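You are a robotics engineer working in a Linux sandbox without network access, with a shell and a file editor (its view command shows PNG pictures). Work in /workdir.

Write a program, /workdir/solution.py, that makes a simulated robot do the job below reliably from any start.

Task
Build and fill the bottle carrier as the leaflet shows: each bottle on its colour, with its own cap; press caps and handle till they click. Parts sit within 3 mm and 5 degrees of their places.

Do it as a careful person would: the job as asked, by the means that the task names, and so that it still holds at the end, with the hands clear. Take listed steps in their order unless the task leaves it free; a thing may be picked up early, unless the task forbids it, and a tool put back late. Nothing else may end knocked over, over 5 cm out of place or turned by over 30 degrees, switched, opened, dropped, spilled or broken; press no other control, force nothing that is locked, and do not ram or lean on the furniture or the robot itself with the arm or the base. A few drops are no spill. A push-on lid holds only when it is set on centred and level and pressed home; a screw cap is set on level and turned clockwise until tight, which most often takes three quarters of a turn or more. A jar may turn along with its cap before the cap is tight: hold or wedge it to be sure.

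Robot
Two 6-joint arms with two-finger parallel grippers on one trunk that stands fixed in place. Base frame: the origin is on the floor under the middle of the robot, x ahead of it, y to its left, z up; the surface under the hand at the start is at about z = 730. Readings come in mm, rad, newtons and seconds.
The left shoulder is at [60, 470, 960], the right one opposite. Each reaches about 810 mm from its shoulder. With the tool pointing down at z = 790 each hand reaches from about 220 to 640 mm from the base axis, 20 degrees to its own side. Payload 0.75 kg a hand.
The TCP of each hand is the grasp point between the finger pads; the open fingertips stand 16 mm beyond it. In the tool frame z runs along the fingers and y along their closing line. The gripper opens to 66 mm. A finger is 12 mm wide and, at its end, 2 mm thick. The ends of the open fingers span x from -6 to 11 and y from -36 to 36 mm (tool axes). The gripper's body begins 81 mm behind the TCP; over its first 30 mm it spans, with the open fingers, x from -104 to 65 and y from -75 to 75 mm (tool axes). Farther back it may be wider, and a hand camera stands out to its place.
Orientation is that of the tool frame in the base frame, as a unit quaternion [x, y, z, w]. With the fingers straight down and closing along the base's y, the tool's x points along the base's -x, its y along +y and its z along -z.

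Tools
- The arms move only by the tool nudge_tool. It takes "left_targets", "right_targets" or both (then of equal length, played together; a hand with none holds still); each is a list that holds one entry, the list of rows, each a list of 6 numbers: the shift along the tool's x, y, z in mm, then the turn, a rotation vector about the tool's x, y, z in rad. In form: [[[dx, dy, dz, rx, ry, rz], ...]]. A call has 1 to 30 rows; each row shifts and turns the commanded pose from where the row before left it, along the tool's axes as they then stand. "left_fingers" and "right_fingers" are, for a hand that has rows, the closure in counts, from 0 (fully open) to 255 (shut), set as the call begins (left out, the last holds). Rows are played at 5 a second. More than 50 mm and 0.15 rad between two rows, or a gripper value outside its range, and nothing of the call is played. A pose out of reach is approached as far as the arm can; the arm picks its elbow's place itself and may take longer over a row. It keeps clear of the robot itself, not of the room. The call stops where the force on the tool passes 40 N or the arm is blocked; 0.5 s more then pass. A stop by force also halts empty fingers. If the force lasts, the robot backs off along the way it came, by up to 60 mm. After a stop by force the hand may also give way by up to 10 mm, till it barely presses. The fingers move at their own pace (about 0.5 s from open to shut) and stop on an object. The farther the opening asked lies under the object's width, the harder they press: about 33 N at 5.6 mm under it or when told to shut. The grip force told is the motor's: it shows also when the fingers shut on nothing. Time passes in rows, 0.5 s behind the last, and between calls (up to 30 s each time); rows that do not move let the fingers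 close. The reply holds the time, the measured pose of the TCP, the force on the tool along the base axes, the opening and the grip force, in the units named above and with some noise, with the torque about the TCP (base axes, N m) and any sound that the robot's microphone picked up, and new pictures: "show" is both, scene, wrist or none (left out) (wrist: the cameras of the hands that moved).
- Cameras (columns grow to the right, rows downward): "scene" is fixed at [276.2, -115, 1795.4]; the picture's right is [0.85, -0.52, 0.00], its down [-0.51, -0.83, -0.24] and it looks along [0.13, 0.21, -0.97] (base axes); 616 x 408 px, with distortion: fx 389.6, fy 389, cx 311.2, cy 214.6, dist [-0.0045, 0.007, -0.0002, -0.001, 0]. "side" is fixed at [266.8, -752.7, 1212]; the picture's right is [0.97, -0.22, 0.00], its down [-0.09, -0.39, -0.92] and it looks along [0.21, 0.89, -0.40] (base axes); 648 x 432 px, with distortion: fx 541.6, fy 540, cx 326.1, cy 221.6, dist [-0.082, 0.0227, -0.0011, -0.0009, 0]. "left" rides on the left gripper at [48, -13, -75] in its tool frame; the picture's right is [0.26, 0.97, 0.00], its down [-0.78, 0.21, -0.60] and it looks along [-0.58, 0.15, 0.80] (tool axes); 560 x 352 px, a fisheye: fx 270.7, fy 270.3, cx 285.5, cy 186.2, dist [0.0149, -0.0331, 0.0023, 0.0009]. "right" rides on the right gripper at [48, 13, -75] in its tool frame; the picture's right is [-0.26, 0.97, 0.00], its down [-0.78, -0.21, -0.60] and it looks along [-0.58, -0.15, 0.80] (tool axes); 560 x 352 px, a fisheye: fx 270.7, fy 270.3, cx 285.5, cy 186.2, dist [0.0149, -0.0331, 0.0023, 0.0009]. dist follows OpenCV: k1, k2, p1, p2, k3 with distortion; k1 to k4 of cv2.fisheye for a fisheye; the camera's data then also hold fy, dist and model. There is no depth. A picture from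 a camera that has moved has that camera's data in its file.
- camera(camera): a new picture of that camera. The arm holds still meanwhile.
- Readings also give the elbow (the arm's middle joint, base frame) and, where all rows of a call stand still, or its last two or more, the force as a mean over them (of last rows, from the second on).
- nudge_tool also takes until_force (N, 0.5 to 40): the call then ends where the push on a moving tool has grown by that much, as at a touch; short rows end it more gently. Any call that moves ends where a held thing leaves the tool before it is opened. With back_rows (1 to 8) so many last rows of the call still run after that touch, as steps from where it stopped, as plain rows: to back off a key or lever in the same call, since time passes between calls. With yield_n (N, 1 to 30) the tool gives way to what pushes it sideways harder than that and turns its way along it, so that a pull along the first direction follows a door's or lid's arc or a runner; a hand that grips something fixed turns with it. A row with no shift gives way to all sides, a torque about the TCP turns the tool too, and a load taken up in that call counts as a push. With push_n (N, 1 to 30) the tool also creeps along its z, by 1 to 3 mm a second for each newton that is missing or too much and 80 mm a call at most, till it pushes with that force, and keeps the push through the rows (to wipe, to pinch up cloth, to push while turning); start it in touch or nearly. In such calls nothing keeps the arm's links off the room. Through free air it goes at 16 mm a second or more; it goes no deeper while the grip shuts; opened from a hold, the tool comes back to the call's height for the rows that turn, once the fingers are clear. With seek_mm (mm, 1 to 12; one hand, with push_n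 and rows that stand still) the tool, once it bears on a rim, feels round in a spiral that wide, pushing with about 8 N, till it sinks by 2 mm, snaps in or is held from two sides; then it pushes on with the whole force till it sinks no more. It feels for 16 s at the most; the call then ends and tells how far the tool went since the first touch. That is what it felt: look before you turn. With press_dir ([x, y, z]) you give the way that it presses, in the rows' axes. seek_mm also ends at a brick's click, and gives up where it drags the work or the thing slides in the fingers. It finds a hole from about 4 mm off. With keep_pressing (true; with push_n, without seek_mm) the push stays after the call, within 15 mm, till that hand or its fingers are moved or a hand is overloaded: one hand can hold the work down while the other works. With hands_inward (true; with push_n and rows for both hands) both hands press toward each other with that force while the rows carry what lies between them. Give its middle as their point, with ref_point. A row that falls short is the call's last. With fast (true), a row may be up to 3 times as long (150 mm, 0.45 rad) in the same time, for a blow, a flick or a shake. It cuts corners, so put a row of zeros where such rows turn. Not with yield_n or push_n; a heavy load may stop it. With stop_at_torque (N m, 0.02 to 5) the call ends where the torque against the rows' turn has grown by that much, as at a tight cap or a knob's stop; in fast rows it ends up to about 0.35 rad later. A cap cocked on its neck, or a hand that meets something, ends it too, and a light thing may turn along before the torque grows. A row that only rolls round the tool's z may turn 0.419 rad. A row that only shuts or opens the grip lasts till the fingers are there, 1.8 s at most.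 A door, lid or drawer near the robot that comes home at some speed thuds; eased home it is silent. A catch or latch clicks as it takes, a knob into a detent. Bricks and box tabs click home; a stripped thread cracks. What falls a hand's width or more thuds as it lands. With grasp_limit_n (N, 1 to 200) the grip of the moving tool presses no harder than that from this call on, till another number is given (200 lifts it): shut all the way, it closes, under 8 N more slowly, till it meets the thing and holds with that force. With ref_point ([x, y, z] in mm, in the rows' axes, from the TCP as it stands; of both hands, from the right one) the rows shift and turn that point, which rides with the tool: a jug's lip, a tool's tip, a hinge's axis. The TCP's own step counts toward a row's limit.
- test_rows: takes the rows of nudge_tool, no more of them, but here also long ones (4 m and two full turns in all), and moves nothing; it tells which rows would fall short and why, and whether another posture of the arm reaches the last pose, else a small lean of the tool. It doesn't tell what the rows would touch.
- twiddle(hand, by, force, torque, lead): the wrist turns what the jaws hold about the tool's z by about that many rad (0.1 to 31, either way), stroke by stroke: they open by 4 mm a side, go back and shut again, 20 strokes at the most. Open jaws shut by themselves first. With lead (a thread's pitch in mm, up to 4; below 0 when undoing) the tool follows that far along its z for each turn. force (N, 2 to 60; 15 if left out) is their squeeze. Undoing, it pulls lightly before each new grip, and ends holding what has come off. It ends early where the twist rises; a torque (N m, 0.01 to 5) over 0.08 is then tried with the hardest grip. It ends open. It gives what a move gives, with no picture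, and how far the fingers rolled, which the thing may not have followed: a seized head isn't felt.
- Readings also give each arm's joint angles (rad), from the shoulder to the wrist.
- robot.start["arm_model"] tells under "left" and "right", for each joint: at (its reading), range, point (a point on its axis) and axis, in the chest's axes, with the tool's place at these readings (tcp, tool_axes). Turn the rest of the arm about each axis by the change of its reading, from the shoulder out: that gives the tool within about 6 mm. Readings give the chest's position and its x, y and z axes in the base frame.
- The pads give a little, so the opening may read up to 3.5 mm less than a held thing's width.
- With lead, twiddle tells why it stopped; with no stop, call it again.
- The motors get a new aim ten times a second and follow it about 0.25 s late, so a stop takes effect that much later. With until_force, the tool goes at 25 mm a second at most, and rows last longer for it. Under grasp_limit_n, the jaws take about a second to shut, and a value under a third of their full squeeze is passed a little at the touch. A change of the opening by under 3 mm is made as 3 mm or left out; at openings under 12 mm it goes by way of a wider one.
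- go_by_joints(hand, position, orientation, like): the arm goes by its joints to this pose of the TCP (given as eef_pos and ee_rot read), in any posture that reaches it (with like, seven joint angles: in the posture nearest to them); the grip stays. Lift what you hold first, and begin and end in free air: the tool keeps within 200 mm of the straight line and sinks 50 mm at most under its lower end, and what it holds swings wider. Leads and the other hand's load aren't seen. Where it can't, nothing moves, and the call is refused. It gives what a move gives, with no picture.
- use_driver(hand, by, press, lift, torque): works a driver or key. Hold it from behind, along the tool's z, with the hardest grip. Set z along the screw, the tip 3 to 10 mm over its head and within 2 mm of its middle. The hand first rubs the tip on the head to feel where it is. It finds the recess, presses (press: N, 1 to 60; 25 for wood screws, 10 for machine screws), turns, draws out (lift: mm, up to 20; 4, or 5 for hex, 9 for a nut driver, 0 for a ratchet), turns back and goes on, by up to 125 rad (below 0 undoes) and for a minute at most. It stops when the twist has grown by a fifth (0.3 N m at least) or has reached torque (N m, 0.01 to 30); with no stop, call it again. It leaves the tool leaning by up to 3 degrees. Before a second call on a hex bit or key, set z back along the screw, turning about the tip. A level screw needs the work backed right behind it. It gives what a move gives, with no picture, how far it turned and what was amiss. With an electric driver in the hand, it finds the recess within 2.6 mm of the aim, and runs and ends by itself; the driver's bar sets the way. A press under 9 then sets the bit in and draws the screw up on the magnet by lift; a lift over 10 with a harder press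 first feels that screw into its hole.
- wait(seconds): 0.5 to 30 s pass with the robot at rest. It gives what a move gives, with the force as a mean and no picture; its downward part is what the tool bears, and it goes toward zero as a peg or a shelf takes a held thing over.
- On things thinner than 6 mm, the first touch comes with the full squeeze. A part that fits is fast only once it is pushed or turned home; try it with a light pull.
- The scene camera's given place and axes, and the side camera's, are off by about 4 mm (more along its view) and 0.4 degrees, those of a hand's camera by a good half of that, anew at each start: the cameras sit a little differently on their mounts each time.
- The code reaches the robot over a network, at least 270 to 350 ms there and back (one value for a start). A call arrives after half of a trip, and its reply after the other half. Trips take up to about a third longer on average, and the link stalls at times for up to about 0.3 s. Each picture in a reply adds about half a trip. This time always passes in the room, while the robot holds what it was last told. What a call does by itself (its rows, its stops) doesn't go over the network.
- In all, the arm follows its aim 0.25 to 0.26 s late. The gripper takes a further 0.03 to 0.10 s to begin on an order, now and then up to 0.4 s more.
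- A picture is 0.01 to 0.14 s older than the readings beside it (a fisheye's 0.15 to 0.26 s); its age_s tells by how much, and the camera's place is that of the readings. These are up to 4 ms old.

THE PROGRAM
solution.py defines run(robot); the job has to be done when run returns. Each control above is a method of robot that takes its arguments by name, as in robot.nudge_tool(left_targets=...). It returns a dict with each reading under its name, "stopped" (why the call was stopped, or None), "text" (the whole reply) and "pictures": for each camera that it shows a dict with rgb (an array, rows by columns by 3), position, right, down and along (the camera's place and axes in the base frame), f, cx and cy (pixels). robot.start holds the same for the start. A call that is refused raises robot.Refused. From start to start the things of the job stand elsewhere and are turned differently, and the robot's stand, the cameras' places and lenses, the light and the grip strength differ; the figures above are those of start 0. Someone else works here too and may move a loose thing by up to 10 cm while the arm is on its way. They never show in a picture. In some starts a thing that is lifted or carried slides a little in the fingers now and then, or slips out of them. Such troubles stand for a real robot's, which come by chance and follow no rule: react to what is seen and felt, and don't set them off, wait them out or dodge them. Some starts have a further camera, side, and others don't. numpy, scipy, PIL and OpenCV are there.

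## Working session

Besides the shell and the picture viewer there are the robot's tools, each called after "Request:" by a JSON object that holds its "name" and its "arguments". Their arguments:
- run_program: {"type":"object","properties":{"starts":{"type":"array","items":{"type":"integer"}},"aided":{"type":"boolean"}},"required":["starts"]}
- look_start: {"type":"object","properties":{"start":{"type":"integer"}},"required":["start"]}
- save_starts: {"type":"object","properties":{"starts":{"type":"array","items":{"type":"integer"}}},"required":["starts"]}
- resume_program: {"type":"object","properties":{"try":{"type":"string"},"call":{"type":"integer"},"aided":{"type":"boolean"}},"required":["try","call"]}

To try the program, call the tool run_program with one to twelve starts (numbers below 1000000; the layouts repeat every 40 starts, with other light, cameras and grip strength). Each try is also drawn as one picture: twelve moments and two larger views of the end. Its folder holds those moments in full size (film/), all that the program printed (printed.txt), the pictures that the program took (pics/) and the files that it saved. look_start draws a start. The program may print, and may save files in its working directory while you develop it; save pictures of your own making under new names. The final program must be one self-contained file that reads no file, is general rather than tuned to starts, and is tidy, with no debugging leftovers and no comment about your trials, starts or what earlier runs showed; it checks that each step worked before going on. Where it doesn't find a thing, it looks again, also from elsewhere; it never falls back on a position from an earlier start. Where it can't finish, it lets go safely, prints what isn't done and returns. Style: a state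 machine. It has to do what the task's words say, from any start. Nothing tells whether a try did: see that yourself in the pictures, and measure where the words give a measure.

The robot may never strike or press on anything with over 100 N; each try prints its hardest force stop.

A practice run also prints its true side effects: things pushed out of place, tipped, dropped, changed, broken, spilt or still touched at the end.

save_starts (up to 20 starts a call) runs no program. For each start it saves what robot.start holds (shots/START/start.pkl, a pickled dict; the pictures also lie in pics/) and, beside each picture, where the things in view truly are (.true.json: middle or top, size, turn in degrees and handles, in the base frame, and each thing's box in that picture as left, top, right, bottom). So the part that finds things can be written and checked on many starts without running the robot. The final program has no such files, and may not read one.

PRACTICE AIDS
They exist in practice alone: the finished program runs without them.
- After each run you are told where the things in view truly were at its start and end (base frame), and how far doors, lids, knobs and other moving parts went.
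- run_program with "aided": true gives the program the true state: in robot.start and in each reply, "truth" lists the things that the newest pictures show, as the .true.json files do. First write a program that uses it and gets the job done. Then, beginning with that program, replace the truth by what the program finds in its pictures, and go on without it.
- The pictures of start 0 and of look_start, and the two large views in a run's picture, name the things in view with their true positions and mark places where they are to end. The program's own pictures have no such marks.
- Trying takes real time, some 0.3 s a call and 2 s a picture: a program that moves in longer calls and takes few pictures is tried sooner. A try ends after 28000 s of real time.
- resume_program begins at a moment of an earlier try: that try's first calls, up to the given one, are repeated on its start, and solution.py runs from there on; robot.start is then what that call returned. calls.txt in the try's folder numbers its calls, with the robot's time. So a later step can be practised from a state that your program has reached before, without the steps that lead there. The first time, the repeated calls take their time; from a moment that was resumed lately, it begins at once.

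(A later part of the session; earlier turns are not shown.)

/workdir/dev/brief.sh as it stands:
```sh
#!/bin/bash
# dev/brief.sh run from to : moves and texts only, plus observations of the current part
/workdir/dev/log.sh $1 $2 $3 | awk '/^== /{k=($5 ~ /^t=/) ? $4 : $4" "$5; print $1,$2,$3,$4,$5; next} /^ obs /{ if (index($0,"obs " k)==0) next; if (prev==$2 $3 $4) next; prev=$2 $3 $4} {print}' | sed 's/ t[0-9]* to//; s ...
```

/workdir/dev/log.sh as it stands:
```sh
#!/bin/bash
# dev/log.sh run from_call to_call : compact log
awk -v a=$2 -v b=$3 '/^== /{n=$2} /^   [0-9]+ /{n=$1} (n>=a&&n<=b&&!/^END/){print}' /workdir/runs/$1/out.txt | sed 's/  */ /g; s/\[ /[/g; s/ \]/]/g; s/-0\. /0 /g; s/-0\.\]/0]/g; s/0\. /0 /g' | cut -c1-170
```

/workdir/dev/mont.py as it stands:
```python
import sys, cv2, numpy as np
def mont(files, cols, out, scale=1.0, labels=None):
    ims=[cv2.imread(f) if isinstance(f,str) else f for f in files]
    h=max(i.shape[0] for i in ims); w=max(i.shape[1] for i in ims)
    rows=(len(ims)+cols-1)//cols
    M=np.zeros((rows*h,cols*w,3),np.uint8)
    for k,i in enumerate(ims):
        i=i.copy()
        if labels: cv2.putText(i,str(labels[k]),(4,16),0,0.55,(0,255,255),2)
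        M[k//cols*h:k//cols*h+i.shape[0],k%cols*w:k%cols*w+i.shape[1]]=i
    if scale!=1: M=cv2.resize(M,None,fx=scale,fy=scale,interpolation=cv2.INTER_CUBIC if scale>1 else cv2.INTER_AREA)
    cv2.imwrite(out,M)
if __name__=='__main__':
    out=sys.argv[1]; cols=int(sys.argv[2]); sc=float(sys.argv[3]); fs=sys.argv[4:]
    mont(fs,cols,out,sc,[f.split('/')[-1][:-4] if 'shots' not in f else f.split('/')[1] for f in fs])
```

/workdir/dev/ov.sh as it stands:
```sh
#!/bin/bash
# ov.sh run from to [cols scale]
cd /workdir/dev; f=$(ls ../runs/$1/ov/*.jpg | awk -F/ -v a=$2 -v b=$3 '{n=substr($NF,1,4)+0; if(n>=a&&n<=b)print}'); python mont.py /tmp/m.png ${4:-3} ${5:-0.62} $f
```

```bash
cd /workdir; cat dev/build.sh; cat dev/wrap*.py 2>/dev/null | head -120; ls dev
```

```text
#!/bin/bash
# usage: dev/build.sh ["python options line"]
cd /workdir; cat src/*.py > solution.py; python - "$1" <<'PY'
import sys
open('solution.py','a').write(open('dev/wrap.py').read().replace('#OPTIONS',sys.argv[1] if len(sys.argv)>1 else ''))
PY
python -c "import ast;ast.parse(open('/workdir/solution.py').read())"


# ======== practice wrapper (not part of the final program)
import pickle, sys, os, time, io, traceback
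np.set_printoptions(suppress=True,precision=1,linewidth=200)
RESUME=None; UNTIL=None; EXP=None; DROP=None
#OPTIONS
class Proxy:
    def __init__(s,robot):
        s.r=robot; s.start=robot.start; s.Refused=robot.Refused; s.log=[('start',{},robot.start)]; s.n=0; s.t=0
    def __getattr__(s,name):
        def f(**k):
            s.n+=1
            try: r=getattr(s.r,name)(**k)
            except s.Refused as e: print('   REFUSED',name,e); s.log.append((name,k,e)); raise
            s.log.append((name,k,r)); s.t=r.get('time_s',s.t); s.last=r
            x=[l for l in r['text'].split('\n') if l and not l.startswith(('left_','right_','chest','time_s','left j','right j','stops so far'))] if name!='camera' else ''
            if x: print('   TXT',s.n,x)
            return r
        return f
import builtins
def print(*a,**k):
    e=sys.exc_info()[0]
    if e and e is not Setback and 'Refused' not in e.__name__: builtins.print('BUG',traceback.format_exc())
    builtins.print(*a,**k)
def _d(M): return np.r_[M[:3,3],heading(M[:3,0]),slant(M)]
def _e(M): return unscrew(M)*[1,1,1,57.3,57.3,57.3]
PX=None; VIEWS=[]
_obs=Belief.observe
def _observe(self,body,views,least=0.45):
    b=body.pose().copy(); q=_obs(self,body,views,least)
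    if q is not None: print(f'      obs {body.name} {"+".join(v.tag for v in views)} q={q:.2f}{"" if q>=least else " REJ"}',_e(inv(b)@body.pose()) if q>=least else '')
    return q
Belief.observe=_observe
def _flush():
    os.makedirs('ov',exist_ok=True)
    while VIEWS:
        v=VIEWS.pop(); im=cv2.resize(np.clip(v.image,0,255).astype(np.uint8)[...,::-1],None,fx=1.5,fy=1.5,interpolation=cv2.INTER_CUBIC)
        for b in v.camera.belief.solids():
            if b.name in('room','forearm'): continue
            s=Sighting(v,b)
            if len(s.points):
                for u in (s.pixels(s.points)+.5)*1.5-.5: cv2.circle(im,tuple(np.round(u*16).astype(int)),11,(255,255,0),-1,cv2.LINE_AA,4)
        cv2.imwrite(f'ov/{v.tag}.jpg',im,[1,88])
_vi=View.__init__
def _vinit(self,p,c):
    _vi(self,p,c); self.tag=f'{PX.n:04d}{c.name[0]}'
    if OVERLAY and PX.n: VIEWS.append(self)
View.__init__=_vinit
OVERLAY=globals().get('OVERLAY',True)
_pl=Arm.play
JOB=None; DROPPED=[]; RNG=None
def _play(self,rows,**o):
    _flush(); p=JOB and JOB.part
    if DROP and not o and JOB.state=='carry' and p.arm is self and p.held() and len(rows)>5 and p not in DROPPED:
        DROPPED.append(p)
        if DROP(p,RNG):
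            k=int(RNG.integers(1,max(2,int(.7*len(rows))))); _pl(self,rows[:k]); print('EMULATED DROP',p.name,self.pose()[:3,3].round(),k,len(rows))
            _pl(self,rows[k:k+2],**{self.name+'_fingers':int(max(0,(66-p.width-8)/.259))}); _pl(self,[[0.]*6]*2); self.call('wait',seconds=1); _pl(self,[[0.]*6]*2,**{self.name+'_fingers':255})
            print('   TRUTH',[(t['name'],t['centre'],t.get('tilt')) for t in PX.last.get('truth') or [] if all(w in t['name'] for w in p.name.split())])
            JOB.setbacks=0; self.anchor(); raise Setback('emulated slip')
    _pl(self,rows,**o)
    if o: print(f'   {PX.n} {self.name[0]} fingers',o.get(self.name+'_fingers'),'w',self.width,'F',PX.last[self.name+'_gripper_force'])
Arm.play=_play
_mv=Arm.drive
def _drive(self,*poses,**k):
    _flush(); _mv(self,*poses,**k); P=self.pose(); T=poses[-1]; held=[b for b in self.belief.bodies if b.parent is self.hand and isinstance(b,Part)]
    print(f'   {PX.n} {self.name[0]} t{PX.t:.0f} to',T[:3,3].round(),'err',self.miss(),f'{gap(P,T)[1]:.1f}d F',np.array(PX.last[self.name+'_force']).round(),k.get('push') or '',*[('part',b.error()[:3,3]) [1] for b in held if b.home.known and norm(b.error()[:2,3])<20])
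Arm.drive=_drive
class _P(pickle.Pickler):
    def persistent_id(s,o):
        if isinstance(o,Proxy): return 'robot'
        if type(o).__name__=='method': return 'robot'
        if isinstance(o,type) and o.__name__ in globals() and globals()[o.__name__] is o: return 'class:'+o.__name__
class _U(pickle.Unpickler):
    def persistent_load(s,i): return PX if i=='robot' else globals()[i[6:]]
def _load(path):
    old,n=_U(open(path,'rb')).load(); job=Job(PX); PX.n=n
    keep=[i for i,b in enumerate(old.belief.bodies) if b.name!='scene']; ix=np.concatenate([np.arange(6*i,6*i+6) for i in keep]); old.belief.cov=old.belief.cov[np.ix_(ix,ix)]; old.belief.bodies=[old.belief.bodies[i] for i in keep]
    m={id(a):b for a,b in zip(old.belief.bodies,job.belief.bodies)}; m.update({id(a):b for a,b in zip(old.arms,job.arms)})
    tr=lambda v: m.get(id(v),v)
    job.belief.cov=old.belief.cov; job.belief.random=old.belief.random
    for a,b in [*zip(old.belief.bodies,job.belief.bodies),*zip(old.arms,job.arms),(old,job)]:
        for k,v in vars(a).items():
            if k in('belief','robot','seat','holds','picks','origin','rim','eye','limbs','span','scene','hear') or k=='shape' or (k=='opening' and not isinstance(b,Arm)) or (a is old and isinstance(v,list) and k not in('log',)) : continue
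            setattr(b,k,tr(v))
    for a in job.arms: a.hand.shape=gripper_shape(round(a.width*2)/2)
    return job
def run(robot):
    global PX,JOB,RNG
    real=sys.stdout; sys.stdout=open('out.txt','w',buffering=1); PX=Proxy(robot); t0=time.time(); job=None
    try:
        global RESUME
        if isinstance(RESUME,list):
            def when(p):
                n=os.path.basename(p)[:4].lstrip('0'); return [float(l.split('t=')[1].split()[0]) for l in open(os.path.dirname(p)+'/../out.txt') if l.startswith(f'== {n} ')][0]
            RESUME=min(RESUME,key=lambda p:abs(when(p)-robot.start['time_s']))
        if RESUME:
            PX.start=pickle.load(open(os.path.dirname(RESUME)+'/start.pkl','rb')); job=_load(RESUME)
        else: job=Job(PX)
        JOB=job; RNG=np.random.default_rng(int(PX.start['pictures']['left']['rgb'].sum())+PX.n)
        os.makedirs('ck',exist_ok=True); pickle.dump(PX.start,open('ck/start.pkl','wb'))
        if EXP: EXP(job); job.state=None
        while job.state:
            _flush(); name=job.part.name if job.part else ''
            print(f'== {PX.n} {job.state} {name} t={PX.t:.0f} real={time.time()-t0:.0f} cpu={time.process_time():.0f}')
            if UNTIL and eval(UNTIL): break
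            if job.state in ('locate','grasp','abandon'): _P(open(f'ck/{PX.n:04d}_{job.state}.pkl','wb')).dump((job,PX.n))
            if job.state=='check': p=job.part; print('CHECK',p.name,p.seated(),p.clicked,_e(p.error()),_e(p.home.error())[:3] if isinstance(p,Cap) else '')
            job.step()
        _flush()
    except Exception: traceback.print_exc(file=sys.stdout); traceback.print_exc(file=real)
    finally:
        pickle.dump(PX.log,open('log.pkl','wb'))
        if job:
            for b in job.belief.solids(): print('END',b.name,_d(b.pose()))
            for a in job.arms: print('END',a.name,np.degrees(a.linkage.local),a.linkage.parent.local[:3,3]-a.shoulder)
        sys.stdout=real
_all.py
b1.py
b2.py
belerr.py
brief.sh
build.sh
c1.py
ck.py
d1.py
d2.py
d3.py
d4.py
d5.py
d6.py
d7.py
e1.py
e2.py
e3.py
e4.py
e5.py
ed.py
err.py
err5.pkl
ev.py
even.py
exp_base.py
f2.py
f3.py
fake.py
faults.py
fing.pkl
flt.sh
geo.py
h1.py
ins.py
ins2.py
ins3.py
joints.pkl
k1.py
k2.py
k3.py
k4.py
lag.py
lag2.py
lib.py
log.sh
m1.py
m10.py
m11.py
m12.py
m13.py
m14.py
m15.py
m16.py
m17.py
m18.py
m2.py
m3.py
m4.py
m5.py
m6.py
m7.py
m8.py
m9.py
mkset.py
mkset2.py
mont.py
off.py
ov.sh
plate.py
plot.py
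poses1.pkl
poses2.pkl
poses4.pkl
rel.py
ring.py
set
set.pkl
set2.pkl
set29.pkl
st.py
st.sh
sum.sh
sum2.sh
t031.txt
t1.pkl
t1.py
t2.py
t3.py
t4.py
t_fall.py
t_rum.py
t_set.py
t_set2.py
tr.py
wrap.py
x_rum.py
x_rum2.py
```

```bash
cd /workdir; dev/brief.sh 040_start24 176 190 150 | tail -50; dev/ov.sh 040_start24 186 196 3 0.8; ls runs/040_start24/ov | sed -n '/018/,/021/p' | tr '\n' ' '
```

```text
 176 r [284 65 841] err [0.8 -2.6 -1.6] 0.7d F [0 -1 0] [-2.8 3.1 53]
 177 r [284 65 841] err [-2.1 0.5 -3.2] 0.5d F [-1 -3 1] [0.4 -0.7 51.1]
 178 r [284 65 841] err [0.4 1.1 -2.4] 0.4d F [-1 -1 0] [-2.6 -1.3 52.2]
 179 r [284 65 841] err [0.1 -2.4 -3.6] 0.6d F [0 -1 0] [-2 2.8 51]
 180 r [284 65 841] err [-0.6 -1.2 -3.9] 0.2d F [-1 -5 1] [-1.3 1.3 50.6]
 181 r [284 65 841] err [-1.1 1.3 -4.3] 0.6d F [0 0 0] [-0.9 -1.7 50.2]
 182 r [284 65 829] err [0.3 2.9 4.3] 1.3d F [-1 -1 6] [-3 -3.5 47.1]
 183 r [284 65 829] err [0.3 2.8 3.3] 1.3d F [0 -2 10] 4 [-3 -3.4 46.1]
 184 r [284 65 829] err [0.2 2.6 2.9] 1.3d F [-1 -3 15] 8 [-2.8 -3.2 45.7]
 185 r [284 65 832] err [0.3 1.1 -1.5] 1.0d F [0 0 1] [-2.8 -1.4 44.2]
== 185 release short divider
 186 r fingers 189 w 16.8 F 0.1
 187 r [285 65 890] err [-1.4 0 -0.3] 0.4d F [1 0 -2] 
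 obs short divider 0189r q=0.95 [0 0 0 0 0 0]
 obs short divider 0188l+0189r q=0.45 [-4.4 -1.2 0 2.5 -0.9 -0.2]
release: the short divider is not where it was left
== 189 recover short divider
== 189 locate short divider
0018l.jpg 0021r.jpg 0188l.jpg 0189r.jpg 0195l.jpg 0196r.jpg 0201l.jpg 0202r.jpg 0208l.jpg 0209r.jpg 0215l.jpg 
```

View /tmp/m.png

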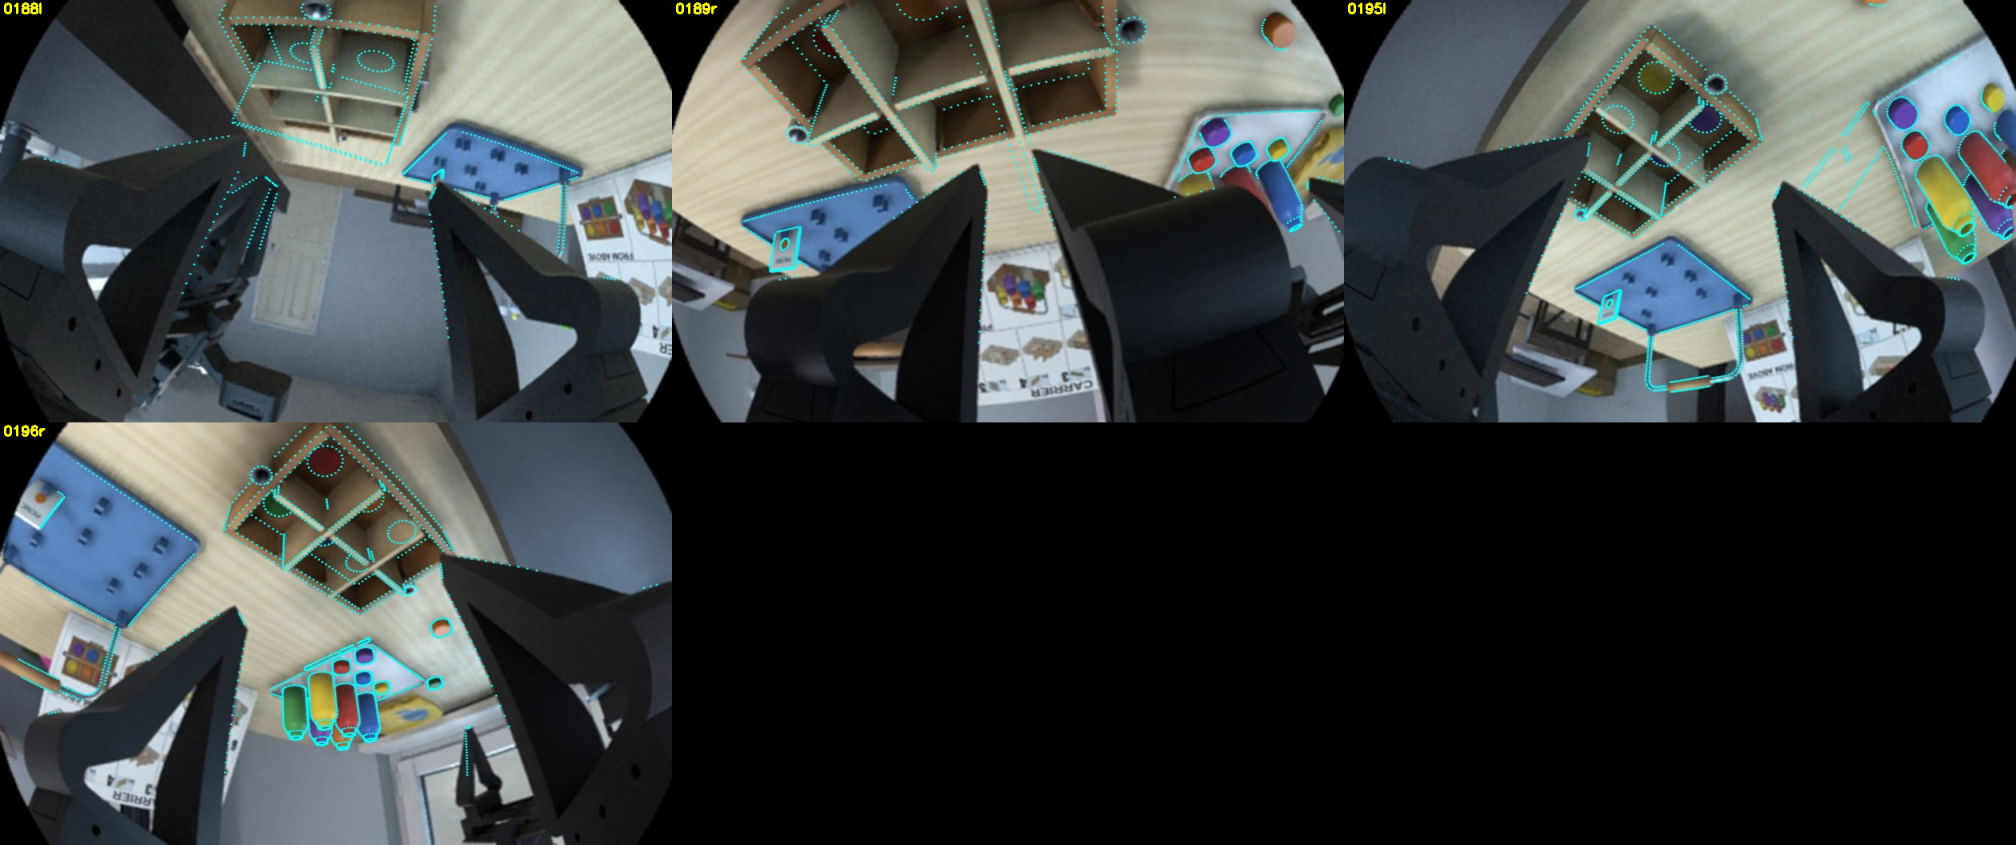

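```bash
cd /workdir; dev/brief.sh 040_start24 372 408 190 | grep -v "^ obs" | head -70
```

```text
== 372 choose short divider
== 372 grasp short divider
 374 l fingers 146 w 27.8 F 0.1
 375 l [406 723 865] err [3.1 -1.3 0.9] 0.7d F [-4 -3 1] 
 377 l [410 725 810] err [0.9 -1.9 -0.2] 0.4d F [0 0 1] 
 379 l [409 723 788] err [3 0.1 6.8] 1.1d F [-5 -6 21] 
 380 l [409 723 788] err [3 0.4 6.6] 0.9d F [-9 -9 26] 
 381 l [409 723 788] err [3 0.5 6.3] 1.3d F [-9 -9 34] 
 382 l [409 723 788] err [2.9 0.1 6.5] 1.3d F [-9 -9 32] 
 383 l [409 723 788] err [3 0.2 6.4] 1.5d F [-7 -10 37] 
 384 l [409 723 788] err [2.8 0.1 7] 1.8d F [-2 -3 5] 
 385 l [409 723 788] err [2.8 0.2 6.8] 2.0d F [-5 -4 13] 
grasp: something is in the way of the left hand
== 385 recover short divider
 386 l fingers 102 w 39.1 F 0.1
 387 l [412 721 863] err [14.7 0.3 32] 4.5d F [0 0 -3] 
recover: the left arm did not get where it was sent
== 388 recover short divider
== 388 locate short divider
 389 l [272 673 968] err [0.8 -2 -2.3] 0.4d F [2 2 0] 
 390 l fingers 0 w 65.5 F 0.1
 392 l [432 494 898] err [1.9 -0.4 0] 0.6d F [-4 -1 0] 
 394 l [445 447 898] err [1.7 -0.9 -0.6] 0.2d F [-4 0 0] 
 396 l [463 531 898] err [1.7 -0.4 -0.5] 0.3d F [-3 -2 0] 
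 398 l [346 628 968] err [0.6 0 0.5] 0.4d F [3 2 0] 
 TXT 400 ["left hand out of reach, approached as far as the arm can: row 28 (row 28: the arm would meet the robot's body; short by 5.0 mm and 0.017 rad)"]
locate: the left arm fell short
== 401 recover short divider
== 401 locate short divider
 TXT 402 ["left hand out of reach, approached as far as the arm can: row 11 (row 11: the arm would meet the robot's body; short by 4.0 mm and 0.017 rad)"]
 REFUSED go_by_joints it found no way there; nothing moved
locate: the left arm fell short
== 403 recover short divider
== 403 locate short divider
 404 l [110 489 968] err [26.3 20.1 -10.8] 6.6d F [1 -1 -1] 
 REFUSED go_by_joints it found no way there; nothing moved
locate: the left arm did not get where it was sent
== 405 recover short divider
== 405 locate short divider
 TXT 406 ["left hand out of reach, approached as far as the arm can: row 3 (row 3: the arm would meet the robot's body; short by 3.0 mm and 0.0 rad)"]
 REFUSED go_by_joints it found no way there; nothing moved
locate: the left arm fell short
== 407 recover short divider
== 407 locate short divider
 TXT 408 ["left hand out of reach, approached as far as the arm can: row 1 (row 1: the arm would meet the robot's body; short by 5.0 mm and 0.017 rad)"]
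 REFUSED go_by_joints it found no way there; nothing moved
locate: the left arm fell short
```

```bash
cd /workdir; cat src/d_arm.py
```

```text
# ---------------------------------------------------------------------------------------------------- arms

UPPER_ARM, FOREARM, HAND = np.array([59.5, 0, 300.0]), 300.0, 199.8


class Linkage(Body):
    """The joints of one arm, in the frame of its shoulder. The belief holds the offsets of their readings."""

    DOUBT = np.radians([1, 0.5, 0.5, 3, 2.5, 3.5])

    def __init__(self, belief, shoulder):
        mounting = Body(belief, "shoulder", local=shift(*shoulder), doubt=spread(4, 2, 0.2))
        super().__init__(belief, "linkage", None, mounting, np.zeros(6), self.DOUBT)
        self.angles, self.latest = np.zeros(6), (None, None)

    def chain(self, angles):
        """The frames of the six joints and the tool."""
        offsets = (0, 0, 0), (0, 0, 0), UPPER_ARM, (0, 0, FOREARM), (0, 0, 0), (0, 0, 0)
        frames = [np.eye(4)]
        for offset, axis, angle in zip(offsets, "zyyzyz", np.degrees(angles)):
            frames.append(frames[-1] @ shift(*offset) @ turn(axis, angle))
        return np.array(frames[1:] + [frames[-1] @ shift(z=HAND)])

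    def solve(self, pose):
        """The joint angles for a pose of the tool. The elbow is stretched out where the pose is too far."""
        wrist = apply(pose, (0, 0, -HAND))
        upper, crook = norm(UPPER_ARM), np.arctan2(UPPER_ARM[0], UPPER_ARM[2])
        cosine = (wrist @ wrist - upper ** 2 - FOREARM ** 2) / (2 * upper * FOREARM)
        bend, waist = np.arccos(min(cosine, 1)), np.arctan2(wrist[1], wrist[0])
        lift = (np.arctan2(norm(wrist[:2]), wrist[2]) - crook
                - np.arctan2(FOREARM * np.sin(bend), upper + FOREARM * np.cos(bend)))
        rest = turn("y", -np.degrees(lift + bend + crook)) @ turn("z", -np.degrees(waist)) @ pose
        return np.array([waist, lift, bend + crook, np.arctan2(rest[1, 2], rest[0, 2]),
                         np.arccos(np.clip(rest[2, 2], -1, 1)), np.arctan2(rest[2, 1], -rest[2, 0])])

    def frames(self):
        """The true frames of the joints and the tool, in the base frame."""
        angles = tuple(self.angles + self.local)
        if angles != self.latest[0]:
            self.latest = angles, self.chain(angles)
        return self.parent.pose() @ self.latest[1]

    def axes(self):
        """The small motion in the base frame for a turn of each joint."""
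        return np.array([adjoint(frame)[:, k] for frame, k in zip(self.frames(), (5, 4, 4, 5, 4, 5))]).T

    def pose(self):
        return self.frames()[-1]

    def motions(self):
        out = self.parent.motions()
        out[:, self.span] = self.axes()
        return out

    def corrected(self, step):
        return self.local + step

    def doubt_more(self):
        self.belief.cov[self.span, self.span] += np.diag(np.square(0.06 * self.DOUBT))


class Forearm(Body):
    def __init__(self, belief, linkage):
        shape = Shape()
        shape.box((-36, -36, -FOREARM - 30), (36, 36, 25))
        super().__init__(belief, "forearm", shape, linkage, np.eye(4))

    def pose(self):
        return self.parent.frames()[3]


def camera_pose(picture):
    pose = shift(*picture["position"])
    pose[:3, :3] = Rotation.from_matrix(np.c_[picture["right"], picture["down"], picture["along"]]).as_matrix()
    return pose


class Setback(Exception):
    """A step did not go as planned."""


class Arm:
    """One arm with its hand and camera. All its poses are true ones, as far as the belief knows."""

    PLAY = spread(0.4, 0.4, 0.1, 0.1)
    STIFFNESS = np.array([170e3, 320e3, 300e3, 35e3, 115e3, 35e3])
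    JITTER = np.radians([0.06, 0.15, 0.28, 0.15, 0.15, 0.2])
    LEARNING = np.array([0.4, 0.4, 0.2, 0.2, 0.2, 0.2])
    OPEN = 66.0

    def __init__(self, robot, belief, name, hear):
        self.robot, self.belief, self.name, self.hear = robot, belief, name, hear
        self.side = 1 if name == "left" else -1
        self.shoulder = np.array([60.0, 470.0 * self.side, 960.0])
        self.linkage = Linkage(belief, self.shoulder)
        self.hand = Body(belief, name + " hand", None, self.linkage, np.eye(4), self.PLAY)
        self.forearm = Forearm(belief, self.linkage)
        self.limbs = self.hand, self.forearm
        self.mount = inv(shift(*self.shoulder) @ self.reading(robot.start)) @ camera_pose(robot.start["pictures"][name])
        self.camera = Body(belief, name, None, self.hand, self.mount, spread(1.4, 2.8, 0.3, 0.3))
        self.eye = View(robot.start["pictures"][name], self.camera)
        self.lags = np.radians([[0.13, 0.37, 0.85, 0.2, 0.2, 0.17], [-0.13, 0.03, 0.0, -0.17, -0.2, -0.17]])
        self.rising = np.ones(6, int)
        self.command = self.reading(robot.start)
        self.opening = self.fellow = self.aim = self.force = None
        self.trim, self.bias = np.zeros(6), np.zeros(3)
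        self.passed = self.linkage.angles = self.linkage.solve(self.command)
        self.read(robot.start)

    def reading(self, reply):
        pose = shift(*(reply[self.name + "_eef_pos"] - self.shoulder))
        pose[:3, :3] = Rotation.from_quat(reply[self.name + "_ee_rot"]).as_matrix()
        return pose

    def follow(self, reading):
        """Takes in a new reading of the tool. What the offsets leave unexplained changes as the arm moves."""
        before = self.linkage.pose()
        self.linkage.angles = self.linkage.solve(reading)
        distance, angle = gap(before, self.linkage.pose())
        kept = np.exp(-distance / 150 - angle / 25)
        self.hand.local = screw(kept * unscrew(self.hand.local))
        self.belief.cov[self.hand.span] *= kept
        self.belief.cov[:, self.hand.span] *= kept
        self.hand.loosen(self.PLAY * np.sqrt(1 - kept ** 2))

    def read(self, reply):
        self.follow(self.reading(reply))
        self.width = reply[self.name + "_grip_width"]
        self.hand.shape = gripper_shape(round(self.width * 2) / 2)

    def call(self, control, **arguments):
        """Uses a control of the robot. The resting arm creeps, so both take in the reply."""
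        reply = getattr(self.robot, control)(**arguments)
        self.read(reply)
        self.fellow.read(reply)
        self.force = reply[self.name + "_force"][2]
        self.hear(reply["text"])
        return reply

    def pose(self):
        return self.hand.pose()

    def laden(self):
        return len(self.hand.load()) > 1

    def grips(self, width):
        """Whether the shut fingers have something of this width between them."""
        return max(width / 2, width - 5) < self.width < width + 1.3

    def cramped(self):
        return self.room([self.pose()])[0] < 25

    def pads(self):
        """The tool's axes at the place where the fingers pinch."""
        return self.pose() @ shift(2.5, 0, 14)

    def view(self):
        picture = self.robot.camera(camera=self.name)["pictures"][self.name]
        self.follow(shift(*-self.shoulder) @ camera_pose(picture) @ inv(self.mount))
        return View(picture, self.camera)

    def joints(self, pose):
        """The readings at which the hand is truly at the pose."""
        return self.linkage.solve(inv(self.linkage.parent.pose()) @ pose @ inv(self.hand.local)) - self.linkage.local

    @contextmanager
    def imagine(self, pose):
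        """Lets the belief have the hand at the pose for a while."""
        angles, self.linkage.angles = self.linkage.angles, self.joints(pose)
        try:
            yield
        finally:
            self.linkage.angles = angles

    def room(self, poses, width=None, skip=(), closing=0.0):
        """The clearance of the forearm, the hand and what it carries at each of the poses."""
        movers = [(self.hand.shape if width is None else gripper_shape(width, closing), np.eye(4))]
        movers += [(body.shape, inv(self.pose()) @ body.pose()) for body in self.belief.solids(skip)
                   if body.rides(self.hand)]
        skip = [*skip, *self.limbs, *(body for body in self.belief.bodies if body.rides(self.hand))]
        forearms = [self.linkage.parent.pose() @ self.linkage.chain(self.joints(pose) + self.linkage.local)[3]
                    for pose in poses]
        return np.minimum(self.belief.clearance(movers, poses, skip),
                          self.belief.clearance([(self.forearm.shape, np.eye(4))], forearms, skip))

    def facing(self, target, yaw, elevation, distance):
        """The pose in which the camera looks at the target, past the tips of the fingers."""
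        tool = pointing((0, 0, 0), yaw, 71 - elevation)
        sight = apply(turn("z", yaw) @ turn("y", elevation), (distance, 0, 0))
        return shift(*(target - sight - apply(tool, self.camera.local[:3, 3]))) @ tool

    def strain(self, pose):
        """How awkward the pose is for the arm: about 0 to 1, and infinite where it is out of reach."""
        waist, lift, elbow, twist, wrist, roll = np.degrees(self.joints(pose))
        if not (abs(waist) <= 80 and lift < 68 and 34 < elbow < 160 and abs(twist) < 120 and 18 < wrist < 120
                and abs(roll) < 165):
            return np.inf
        return (max(0, 68 - elbow) / 32) ** 2 + (twist / 120) ** 2 + (roll / 180) ** 2 + (max(0, 40 - wrist) / 30) ** 2

    def raised(self, pose, height):
        """The pose lifted to a height, and drawn in as far as the arm needs for that."""
        pose = shift(z=max(0, height - pose[2, 3])) @ pose
        while norm(reach := apply(pose, (0, 0, -HAND)) - self.shoulder) > 590 and norm(reach[:2]) > 100:
            pose = shift(*(-5 * unit(reach[:2]))) @ pose
        return pose

    def tool(self, angles):
        """Where the hand truly is at these readings."""
        return self.linkage.parent.pose() @ self.linkage.chain(angles + self.linkage.local)[-1] @ self.hand.local

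    def sweep(self, a, b):
        """Poses from a to b with all joints turning evenly."""
        first, last = self.joints(a), self.joints(b)
        count = int(max(abs(last - first) @ [650, 550, 400, 150, 220, 0] / 42, np.degrees(abs(last - first).max()) / 7,
                        gap(a, b)[1] / 7)) + 1
        return [self.tool(angles) for angles in np.linspace(first, last, count + 1)[1:]]

    def path(self, poses, step=35.0):
        """Poses to pass in even steps, with a gentle start and end."""
        way = [poses[0]] + [pose for a, b in pairwise(poses) for pose in between(a, b, step)]
        for _ in range(2):
            for index in (-1, 1):
                a, b = (way[-1], way[-2]) if index < 0 else way[:2]
                if max(gap(a, b) / np.array([8, 2])) > 1:
                    way.insert(index, a @ screw(0.35 * unscrew(inv(a) @ b)))
        return way[1:]

    def lag(self, angles):
        """How far each joint comes to rest from its aim, after falling and after rising. The shoulder's lag grows
        with the weight that it bears."""
        elbow = apply(turn("y", np.degrees(angles[1])), UPPER_ARM)[0]
        moment = 0.02 * elbow + 0.0114 * FOREARM * np.sin(angles[1] + angles[2])
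        return self.lags + moment * np.radians([[0, 0.22, 0, 0, 0, 0], [0, 0.03, 0, 0, 0, 0]])

    def anchor(self):
        """Sets the commanded pose afresh, to where it keeps the arm as it stands."""
        angles = self.linkage.angles - self.lag(self.linkage.angles).mean(0)
        self.command = self.linkage.chain(angles)[-1]
        like = np.insert(angles * [-self.side, 1, 1, -self.side, 1, -self.side], 2, 0)
        orientation = Rotation.from_matrix(self.command[:3, :3]).as_quat()
        position = self.command[:3, 3] + self.shoulder
        try:
            self.call("go_by_joints", hand=self.name, position=position.tolist(), orientation=orientation.tolist(),
                      like=like.tolist())
        except self.robot.Refused:
            self.command = self.linkage.chain(self.linkage.angles)[-1]

    def play(self, rows, **options):
        for first in range(0, len(rows), 30):
            reply = self.call("nudge_tool", **{self.name + "_targets": [rows[first:first + 30]]}, **options)
            if reply["stopped"]:
                self.anchor()
                raise Setback(f"the {self.name} arm was stopped: {reply['stopped']}")
            if "out of reach" in reply["text"]:
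                self.anchor()
                if np.any(rows):
                    raise Setback(f"the {self.name} arm fell short")

    def drive(self, *poses, step=8.0, push=0.0):
        """Goes on from the last aim through the poses. Each joint is led by the lag that friction gives it in the
        way that it turns, and by what it yields to the force with which the fingertips are to push down."""
        force = np.array([0, 0, -push])
        wrench = np.r_[force, np.cross(apply(self.pose(), (0, 0, 17)), force)]
        lead = self.linkage.axes().T @ wrench / self.STIFFNESS
        rows = []
        for pose in self.path([self.aim, *poses], step):
            angles = self.joints(pose) + self.trim
            turning = abs(angles - self.passed) > self.JITTER
            self.rising = np.where(turning, angles > self.passed, self.rising)
            self.passed = np.where(turning, angles, self.passed)
            command = self.linkage.chain(angles - self.lag(angles)[self.rising, range(6)] + lead)[-1]
            distance, angle = gap(self.command, command)
            for left in range(int(max(distance / 48, angle / 8.3)) + 1, 0, -1):
                row = unscrew(inv(self.command) @ command) / left
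                rows.append(row.tolist())
                self.command = self.command @ screw(row)
        self.aim = poses[-1]
        self.play(rows)

    def move(self, *poses, step=35.0, free=True):
        """Goes from where the hand is through the poses. In free air the lags are learnt."""
        self.aim, self.passed, self.trim = self.pose(), self.linkage.angles, np.zeros(6)
        turned = abs(self.joints(poses[-1]) - self.linkage.angles) > 0.015
        self.drive(*poses, step=step)
        if free:
            if max(gap(self.pose(), self.aim) / np.array([20, 4])) > 1:
                self.anchor()
                raise Setback(f"the {self.name} arm did not get where it was sent")
            surprise = self.linkage.angles - self.joints(self.aim)
            self.lags[self.rising, range(6)] += turned * np.clip(surprise, -0.008, 0.008) * self.LEARNING

    def miss(self, point=(0, 0, 17)):
        return apply(self.pose(), point) - apply(self.aim, point)

    def trim_by(self, motion):
        self.trim = self.trim + self.joints(motion @ self.aim) - self.joints(self.aim)

    def steer(self, point):
        """Trims the next moves so that a point of the hand gets over its place. A slight turn about the wrist does
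        that with the least backlash."""
        wrist = apply(self.aim, (0, 0, -HAND))
        lever, step = apply(self.aim, point) - wrist, -0.9 * self.miss(point)
        step[2] = -step[:2] @ lever[:2] / lever[2]
        self.trim_by(shift(*wrist) @ screw([0, 0, 0, *np.cross(lever, step) / (lever @ lever)]) @ shift(*-wrist))

    def refine(self, tolerance, point=(0, 0, 17)):
        """Corrects till a point of the hand is that nearly over or under its place."""
        for attempt in range(6):
            *aside, above = self.miss(point)
            high = above > 2
            if norm(aside) < tolerance + 0.1 * attempt and not high:
                return
            self.steer(point)
            if high:
                self.trim_by(shift(z=-0.7 * above))
            self.drive(self.aim)
        if norm(np.maximum(self.miss(point), [-np.inf, -np.inf, 0])) > 5:
            raise Setback(f"something is in the way of the {self.name} hand")

    def settle(self, pose, tolerance, point=(0, 0, 17)):
        self.move(pose)
        self.refine(tolerance, point)

    def meet(self, pose):
        """Goes to a pose in the air, and corrects in all directions."""
        self.move(pose)
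        for _ in range(4):
            if norm(self.miss()) > 1.5:
                self.trim_by(shift(*-0.7 * self.miss()))
                self.drive(self.aim)

    def unload(self):
        """Takes back the push, without lifting the hand."""
        self.aim = shift(z=self.miss()[2]) @ self.aim
        self.passed = self.joints(self.aim) + self.trim
        self.drive(self.aim)

    def route(self, goal):
        """Poses that take the hand to the goal over whatever is in between, or none if there is no such way."""
        def crossing(a, b):
            way = self.sweep(a, b)
            poses = np.array([*between(a, way[0], 12), *way, *between([a, *way][-2], b, 12)])
            near = norm(poses[:, None, :3, 3] - [start[:3, 3], goal[:3, 3]], axis=2)
            return way if (self.room(poses) >= np.minimum(18, (ends - 2 + 0.3 * near).min(1))).all() else []

        start = self.pose()
        ends = self.room([start, goal])
        if ends[1] < 0:
            return []
        if way := crossing(start, goal):
            return way
        low, high = sorted([start[2, 3], goal[2, 3]])
        for back, height in product((0, 60), np.r_[high:high + 260:20, high - 30:low:-30]):
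            out = start @ shift(z=-back)
            up, over = self.raised(out, height), self.raised(goal, height)
            if ((way := crossing(up, over)) and self.room(between(over, goal, 20)).min() > min(ends[1] - 3, 10)
                    and self.room(between(start, out, 20) + between(out, up, 20)).min() > min(ends[0], 0) - 3):
                return [out, up, *way, goal] if back else [up, *way, goal]
        return []

    def go(self, goal):
        """Takes the hand to the goal if the way is free."""
        if way := self.route(goal):
            self.move(*way, step=45)
        return bool(way)

    def travel(self, goal):
        """Takes the hand to the goal, and the other arm out of the way if need be."""
        if not (self.go(goal) or self.fellow.park() and self.go(goal)):
            raise Setback(f"the {self.name} arm has no free way")

    def claim(self, poses):
        """Sends the other arm away if it is near to where this one is going to be."""
        for pose in poses:
            with self.imagine(pose):
                crowded = self.fellow.cramped()
            if crowded:
                self.fellow.park()
                return

    def back_off(self, height):
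        self.move(self.raised(self.pose(), self.pose()[2, 3] + height))

    def retreat(self, distance):
        self.move(self.pose() @ shift(z=-distance), step=20)

    def park(self):
        home = pointing((300, 330 * self.side, 1000), -30 * self.side)
        return gap(self.pose(), home)[0] > 20 and self.go(home)

    def watch(self, target, yaw, elevation, distance):
        """Points the camera at the target, from as near to this side as the arm has room."""
        for extra, swing in product((0, 40, 80), (0, -15, 15, -30, 30, -50, 50)):
            pose = self.facing(target, yaw + swing, elevation, distance + extra)
            if self.strain(pose) < 2 and self.room([pose], self.OPEN)[0] > 30 and self.go(pose):
                if not self.laden():
                    self.fingers(self.OPEN)
                return True
        return False

    def peer(self, target, swing, elevation, distance):
        """Points the camera at the target, so far round from the arm's own side, with the other arm away."""
        self.fellow.park()
        return self.watch(target, heading(target - self.shoulder) + swing, elevation, distance)

    def fingers(self, width):
        if width == self.opening:
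            return
        self.opening = width
        closure = int(np.clip((self.OPEN - width) / 0.259, 0, 255))
        self.play([[0.0] * 6] * 2, **{self.name + "_fingers": closure, "grasp_limit_n": 200})
```

```bash
cd /workdir; sed -n '/^def room_shape/,/^def /p;/^def gripper_shape/,/^def /p' src/b_shapes.py; cat src/h_plan.py
```

```text
def room_shape():
    """The table, the robot's own stand and the leaflet that leans beyond the work."""
    shape = Shape()
    shape.box((-500, -1000, TABLE - 300), (1000, 1000, TABLE - 2.5))
    shape.box((-500, -700, TABLE - 1), (178, 700, 833))
    shape.solid([(x, y, z) for y in (-700, 700) for x, z in ((712, TABLE), (1000, TABLE), (860, TABLE + 300))])
    shape.skin = shape.skin[:1]
    return shape


@lru_cache(maxsize=None)
def gripper_shape(width, closing=0.0):
def gripper_shape(width, closing=0.0):
    """The hand in the tool frame, with the finger edges that its own camera sees. The fingers fill all that they
    pass in closing by so much."""
    shape = Shape()
    for side in (-1, 1):
        def finger(x, y, z):
            return x, side * (width / 2 + y), z
        shape.line(finger(-2.6, 0.15, 15), finger(-19.6, 4.95, -31), 3)
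        shape.line(finger(7.8, 3.75, 15), finger(14, 17.25, -16), 3)
        shape.line(finger(-1.6, 0.15, 16.9), finger(6.8, 0.15, 16.9), 1.5)
        shape.tube(finger(19.25, 17, -48.15), finger(19.25, 25, -48.15), 7.4, 7.4, 2)
        sections = ((16.9, -2, 7.4, 0, 2.5), (-33, -20.4, 17.3, 5.2, 24.5), (-72, -30, 17, 7, 27))
        shape.solid([finger(x, y, z) for z, x0, x1, y0, y1 in sections
                     for x, y in product((x0, x1), (y0 - closing / 2, y1))])
        shape.solid([finger(19.25 + u, y, -48.15 + v) for u, v, _ in circle((0, 0, 0), 7.4, 8) for y in (6, 27)])
    shape.box((-22, -76, -97), (22, 76, -72))
    shape.box((-118, -26, -136), (-40, 26, -92))
    shape.box((-40, -35, -215), (35, 35, -97))
    shape.box((22, -24, -90), (63, 24, -68))
    return shape


# ---------------------------------------------------------------------------------------------------- planning

WORK_PLACE = np.array([305.0, 24.0])  # the patch of the table that both arms reach with ease


class Planner(Scene):
    """Chooses ways, holds and posts for the cameras that keep clear of all that is in the scene."""

    def table_map(self, corner, step):
        """For each cell of a map of the table, the distance to the nearest thing other than the carrier."""
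        cells = corner + np.stack(np.meshgrid(np.arange(0, 800, step), np.arange(0, 900, step)), -1)
        points = np.c_[cells.reshape(-1, 2), np.full(cells.size // 2, TABLE + 10)]
        skip = self.carrier, *self.left.limbs, *self.right.limbs
        free = (self.belief.distance(points, skip) >= 3).reshape(cells.shape[:2]).astype(np.uint8)
        return step * (cv2.distanceTransform(free, cv2.DIST_L2, 5) - cv2.distanceTransform(1 - free, cv2.DIST_L2, 5))

    def plan_slide(self):
        """Poses along which the carrier slides, clear of the other things, to where both arms reach it."""
        corner, step = np.array([100.0, -400.0]), 4.0
        room = self.table_map(corner, step)
        outline = np.array([complex(x, y) for x, y, _ in field((-102, 102), (-72, 72), 0, (9, 7))]
                           + [120, -120, -28 - 81j, 28 - 81j])
        pose = self.carrier.pose()
        start = np.array([*pose[:2, 3], heading(pose[:3, 0])])
        blend = np.array([np.interp(np.linspace(0, 3, 37), range(4), knot) for knot in np.eye(4)]).T
        best = np.inf, None
        for goal_yaw in start[2] + wrap(np.array([-90, 90]) - start[2]):
            mean = np.linspace(start, [*WORK_PLACE, goal_yaw], 4)
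            width = np.array([(0, 0, 0), (50, 50, 30), (50, 50, 30), (12, 25, 2)], float)
            for _ in range(14):
                draws = mean + width * self.belief.random.standard_normal((400, 4, 3))
                paths = blend @ draws
                feet = paths[..., :1] + 1j * paths[..., 1:2] + np.exp(1j * np.radians(paths[..., 2:])) * outline
                gaps = sample(room, (np.stack([feet.real, feet.imag], -1).reshape(400, -1, 2) - corner) / step)
                crowding = np.maximum(0, 24 - gaps.reshape(feet.shape).min(2)) ** 2
                cost = (norm(np.diff(draws, axis=1) * [1, 1, 1.5], axis=2).sum(1) + 4 * crowding.mean(1)
                        + crowding.max(1) + 2 * crowding[:, -1] + 10 * np.maximum(0, 216 - feet[:, -1, -1].real) ** 2
                        + (((draws[:, -1] - [*WORK_PLACE, goal_yaw]) / [1.5, 2.5, 0.3]) ** 2).sum(1))
                elite = draws[np.argsort(cost)[:25]]
                mean, width = elite.mean(0), 0.7 * elite.std(0) + 0.4 * width
                if cost.min() < best[0]:
                    best = cost.min(), paths[cost.argmin()]
        return [shift(x, y, TABLE) @ turn("z", yaw) for x, y, yaw in best[1]]

    def plan_pull(self, path):
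        """The arm and the hold on a wall that take the carrier farthest along a path, and that part of the path."""
        spots = [(x, y * (WALL_Y + WALL / 2), 0) for x in (-64, 64) for y in (-1, 1)]
        spots += [(x * (WALL_X + WALL / 2), y, 90) for x in (-1, 1) for y in (-36, 36)]
        options = []
        for arm, (x, y, yaw), flip, tilt in product(self.arms, spots, (0, 180), (0, 15, 28, 40, 50)):
            hold = fingertips((x, y, WALL_TOP - 20), yaw + flip, tilt)
            if np.isfinite(arm.strain(path[0] @ hold) + arm.strain(shift(z=50) @ path[0] @ hold)):
                strains, rolls = [], [arm.joints(path[0] @ hold)[5]]
                for pose in path:
                    rolls.append(arm.joints(pose @ hold)[5])
                    if not np.isfinite(strain := arm.strain(pose @ hold)) or abs(rolls[-1] - rolls[-2]) > 1:
                        break
                    strains.append(strain)
                options.append((len(strains) - tilt / 25 - max(strains), len(strains), arm, hold))
        best = 0, None, None, []
        for merit, count, arm, hold in sorted(options, key=lambda option: -option[0]):
            if merit > best[0]:
                rooms = arm.room([pose @ hold for pose in path[:count]], 40, (self.carrier, *arm.fellow.limbs))
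                free = min(np.flatnonzero(rooms < 12), default=count)
                if merit - count + free > best[0]:
                    best = merit - count + free, arm, hold, path[:free]
        if len(best[3]) < 3:
            raise Setback("no wall of the carrier is within reach")
        return best[1:]

    def rate(self, arm, part, base, hold, lift, width, opening, leans=(0,)):
        """For the part at a pose and a hand that closes on it in a hold: the merit, the room and the best of the
        turns that look alike. The arm also has to reach it when it is lifted and leans."""
        poses = [base @ turn("z", angle) @ hold for angle in part.turns]
        swings = [inv(hold) @ turn("y", lean) @ hold for lean in leans]
        strains = np.array([max(map(arm.strain, (pose, *shift(z=lift) @ pose @ swings))) for pose in poses])
        rooms = np.full(len(poses), -np.inf)
        within = np.flatnonzero(np.isfinite(strains))
        if len(within):
            skip = *part.load(), *arm.fellow.limbs
            rooms[within] = arm.room([poses[i] for i in within], opening, skip, opening - width)
        merits = np.minimum(rooms, 0.2 * np.minimum(rooms, 8) + 2.4) - 5 * (rooms < 0) - 1.5 * strains
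        choice = np.argmax(merits)
        return merits[choice], rooms[choice], turn("z", part.turns[choice])

    def rate_seat(self, arm, part, hold):
        seat = part.home.pose() @ part.seat
        return self.rate(arm, part, seat, hold, part.entry, part.girth, part.girth + 12, part.leans)

    def plan_grasp(self, part):
        """Chooses the arm, the hold and the turn at the seat that leave the hand room and strain the arm least.
        Returns that room."""
        found = -np.inf, -np.inf
        part.width, part.passing = part.girth, False
        for arm, (cost, hold) in product(self.arms, part.holds):
            here, room, spin = self.rate(arm, part, part.pose(), hold, part.lift, part.girth, part.opening())
            if here - cost > found[0]:
                there, space, respin = self.rate_seat(arm, part, hold)
                if min(here, there) - cost > found[0]:
                    found = min(here, there) - cost, min(room, space)
                    part.arm, part.hold, part.goal = arm, spin @ hold, part.seat @ respin @ inv(spin)
        return found[1]

    def plan_pick(self, part):
        """Chooses the arm and the hold for a part that lies so that it has to change hands. Returns the room."""
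        found = -np.inf, -np.inf
        for arm, (hold, width) in product(self.arms, part.picks):
            opening = min(Arm.OPEN, width + part.play)
            merit, room, spin = self.rate(arm, part, part.pose(), hold, part.lift, width, opening)
            grasp = part.pose() @ spin @ hold
            merit += slant(grasp) / 40 - 4 * (width < part.girth)
            if room >= 0 and merit > found[0]:
                way = [short_of(grasp, distance) for distance in (20, 40, 60, 75)]
                if arm.room(way, opening, (*part.load(), *arm.fellow.limbs)).min() >= 0:
                    found = merit, room
                    part.arm, part.hold, part.width, part.passing = arm, spin @ hold, width, True
        return found[1]

    def plan_takeover(self, part):
        """The holds, each with its goal, in which the other hand has most room to take the part and to put it in."""
        giver, taker = part.arm, part.arm.fellow
        hand = [(gripper_shape(part.girth + part.play, part.play), np.eye(4))]
        others = [body for body in self.belief.solids() if body is not giver.hand]
        options = []
        for cost, hold in part.holds:
            there, space, respin = self.rate_seat(taker, part, hold)
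            for spin in (turn("z", angle) for angle in part.turns if space > 0):
                way = [part.pose() @ spin @ hold @ shift(z=-back) for back in (0, 25, 50, 75)]
                if (room := self.belief.clearance(hand, way, others).min()) > 2:
                    options.append((min(room, 10) / 2 + there - cost, spin @ hold, part.seat @ respin @ inv(spin)))
        return sorted(options, key=lambda option: -option[0])[:16]

    def offer(self, part):
        """Holds the part out where the other arm reaches it with ease. Returns that arm's hold and goal."""
        giver, taker = part.arm, part.arm.fellow
        takeovers, options = self.plan_takeover(part), []
        draws = self.belief.random.uniform((360, -90, 930, -20, 0, -180), (520, 90, 1200, 140, 105, 180), (1200, 6))
        for *point, yaw, tilt, roll in draws:
            pose = pointing(point, -giver.side * yaw, tilt) @ turn("z", roll)
            if (strain := giver.strain(pose)) < 1.5:
                for merit, hold, goal in takeovers:
                    grasp = pose @ part.local @ hold
                    if (other := taker.strain(grasp)) < 1.5:
                        other = max(other, taker.strain(grasp @ shift(z=-75)))
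                        options.append((merit - 2 * (strain + other), pose, hold, goal))
        for merit, pose, hold, goal in sorted(options, key=lambda option: -option[0])[:30]:
            with giver.imagine(pose):
                way = [part.pose() @ hold @ shift(z=-back) for back in (0, 75)]
                free = np.isfinite(merit) and taker.room(way, Arm.OPEN, (*part.load(), giver.hand)).min() > 30
            if free and giver.go(pose):
                return hold, goal
        raise Setback(f"the {part.name} cannot change hands")

    def take_post(self, part):
        """Sends the other arm to watch the part's seat from the side, clear of the arm that works there."""
        worker, watcher = part.arm, part.arm.fellow
        stops = [part.tool_at(pose) for pose in (*part.looks(), np.eye(4))]
        target = apply(part.place() @ part.looks()[-1], part.shape.skin.mean(0))
        posts = [watcher.facing(target, *way) for way in product(range(-180, 180, 20), (22, 36, 50), (190, 250, 310))]
        posts = [watcher.pose()] + [post for post in posts if watcher.strain(post) < 1.5]
        rooms = watcher.room(posts, Arm.OPEN)
        for stop in (shift(z=70) @ stops[0], *stops):
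            with worker.imagine(stop):
                rooms = np.minimum(rooms, watcher.room(posts, Arm.OPEN))
        merits = np.full(len(posts), -np.inf)
        with worker.imagine(stops[-2]):
            for i in np.flatnonzero(rooms > 30):
                with watcher.imagine(posts[i]):
                    sights = [target - arm.camera.pose()[:3, 3] for arm in self.arms]
                    merits[i] = (2 * self.belief.exposure(part, watcher.eye) + norm(np.cross(*unit(np.array(sights))))
                                 + self.belief.exposure(part.home, watcher.eye) + 0.4 * (i == 0)
                                 - norm(target - watcher.camera.pose()[:3, 3]) / 250 - watcher.strain(posts[i]) / 4)
        if any(i == 0 or watcher.go(posts[i]) for i in np.argsort(-merits)[:6] if np.isfinite(merits[i])):
            watcher.fingers(Arm.OPEN)
        elif not watcher.park() and rooms[0] < 10:
            raise Setback(f"the {watcher.name} arm cannot get out of the way")

    def plan_press(self, part):
        """The pose of the hand with its fingertips on the middle of the part's top."""
        def cost(pose):
            return arm.strain(pose) + (180 - slant(pose)) / 10 + gap(pose, arm.pose())[1] / 200

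        arm, top = part.arm, apply(part.pose(), (0, 0, part.top))
        yaws = range(-180, 180, 15) if isinstance(part, Round) else heading(part.pose()[:3, 1]) + np.array([0, 180])
        return min((fingertips(top, yaw, tilt) for tilt in (0, 6, 12, 18) for yaw in yaws), key=cost)

    def plan_rest(self, part):
        """The pose of the hand that sets the part on a free spot of the table, lying as it did before."""
        arm, height = part.arm, TABLE - apply(part.lay, part.shape.skin)[:, 2].min()
        spots = grid((260, 600), (-440, 450), 40, [height], range(0, 360, 30)) @ part.lay @ inv(part.local)
        spots = [spot for spot in spots if arm.strain(spot) < 1]
        if not spots:
            raise Setback(f"there is no place to put the {part.name} down")
        rooms = arm.room(shift(z=40) @ spots, None, arm.fellow.limbs)
        return spots[np.argmax(np.minimum(rooms, 40) - [arm.strain(spot) for spot in spots])]
```

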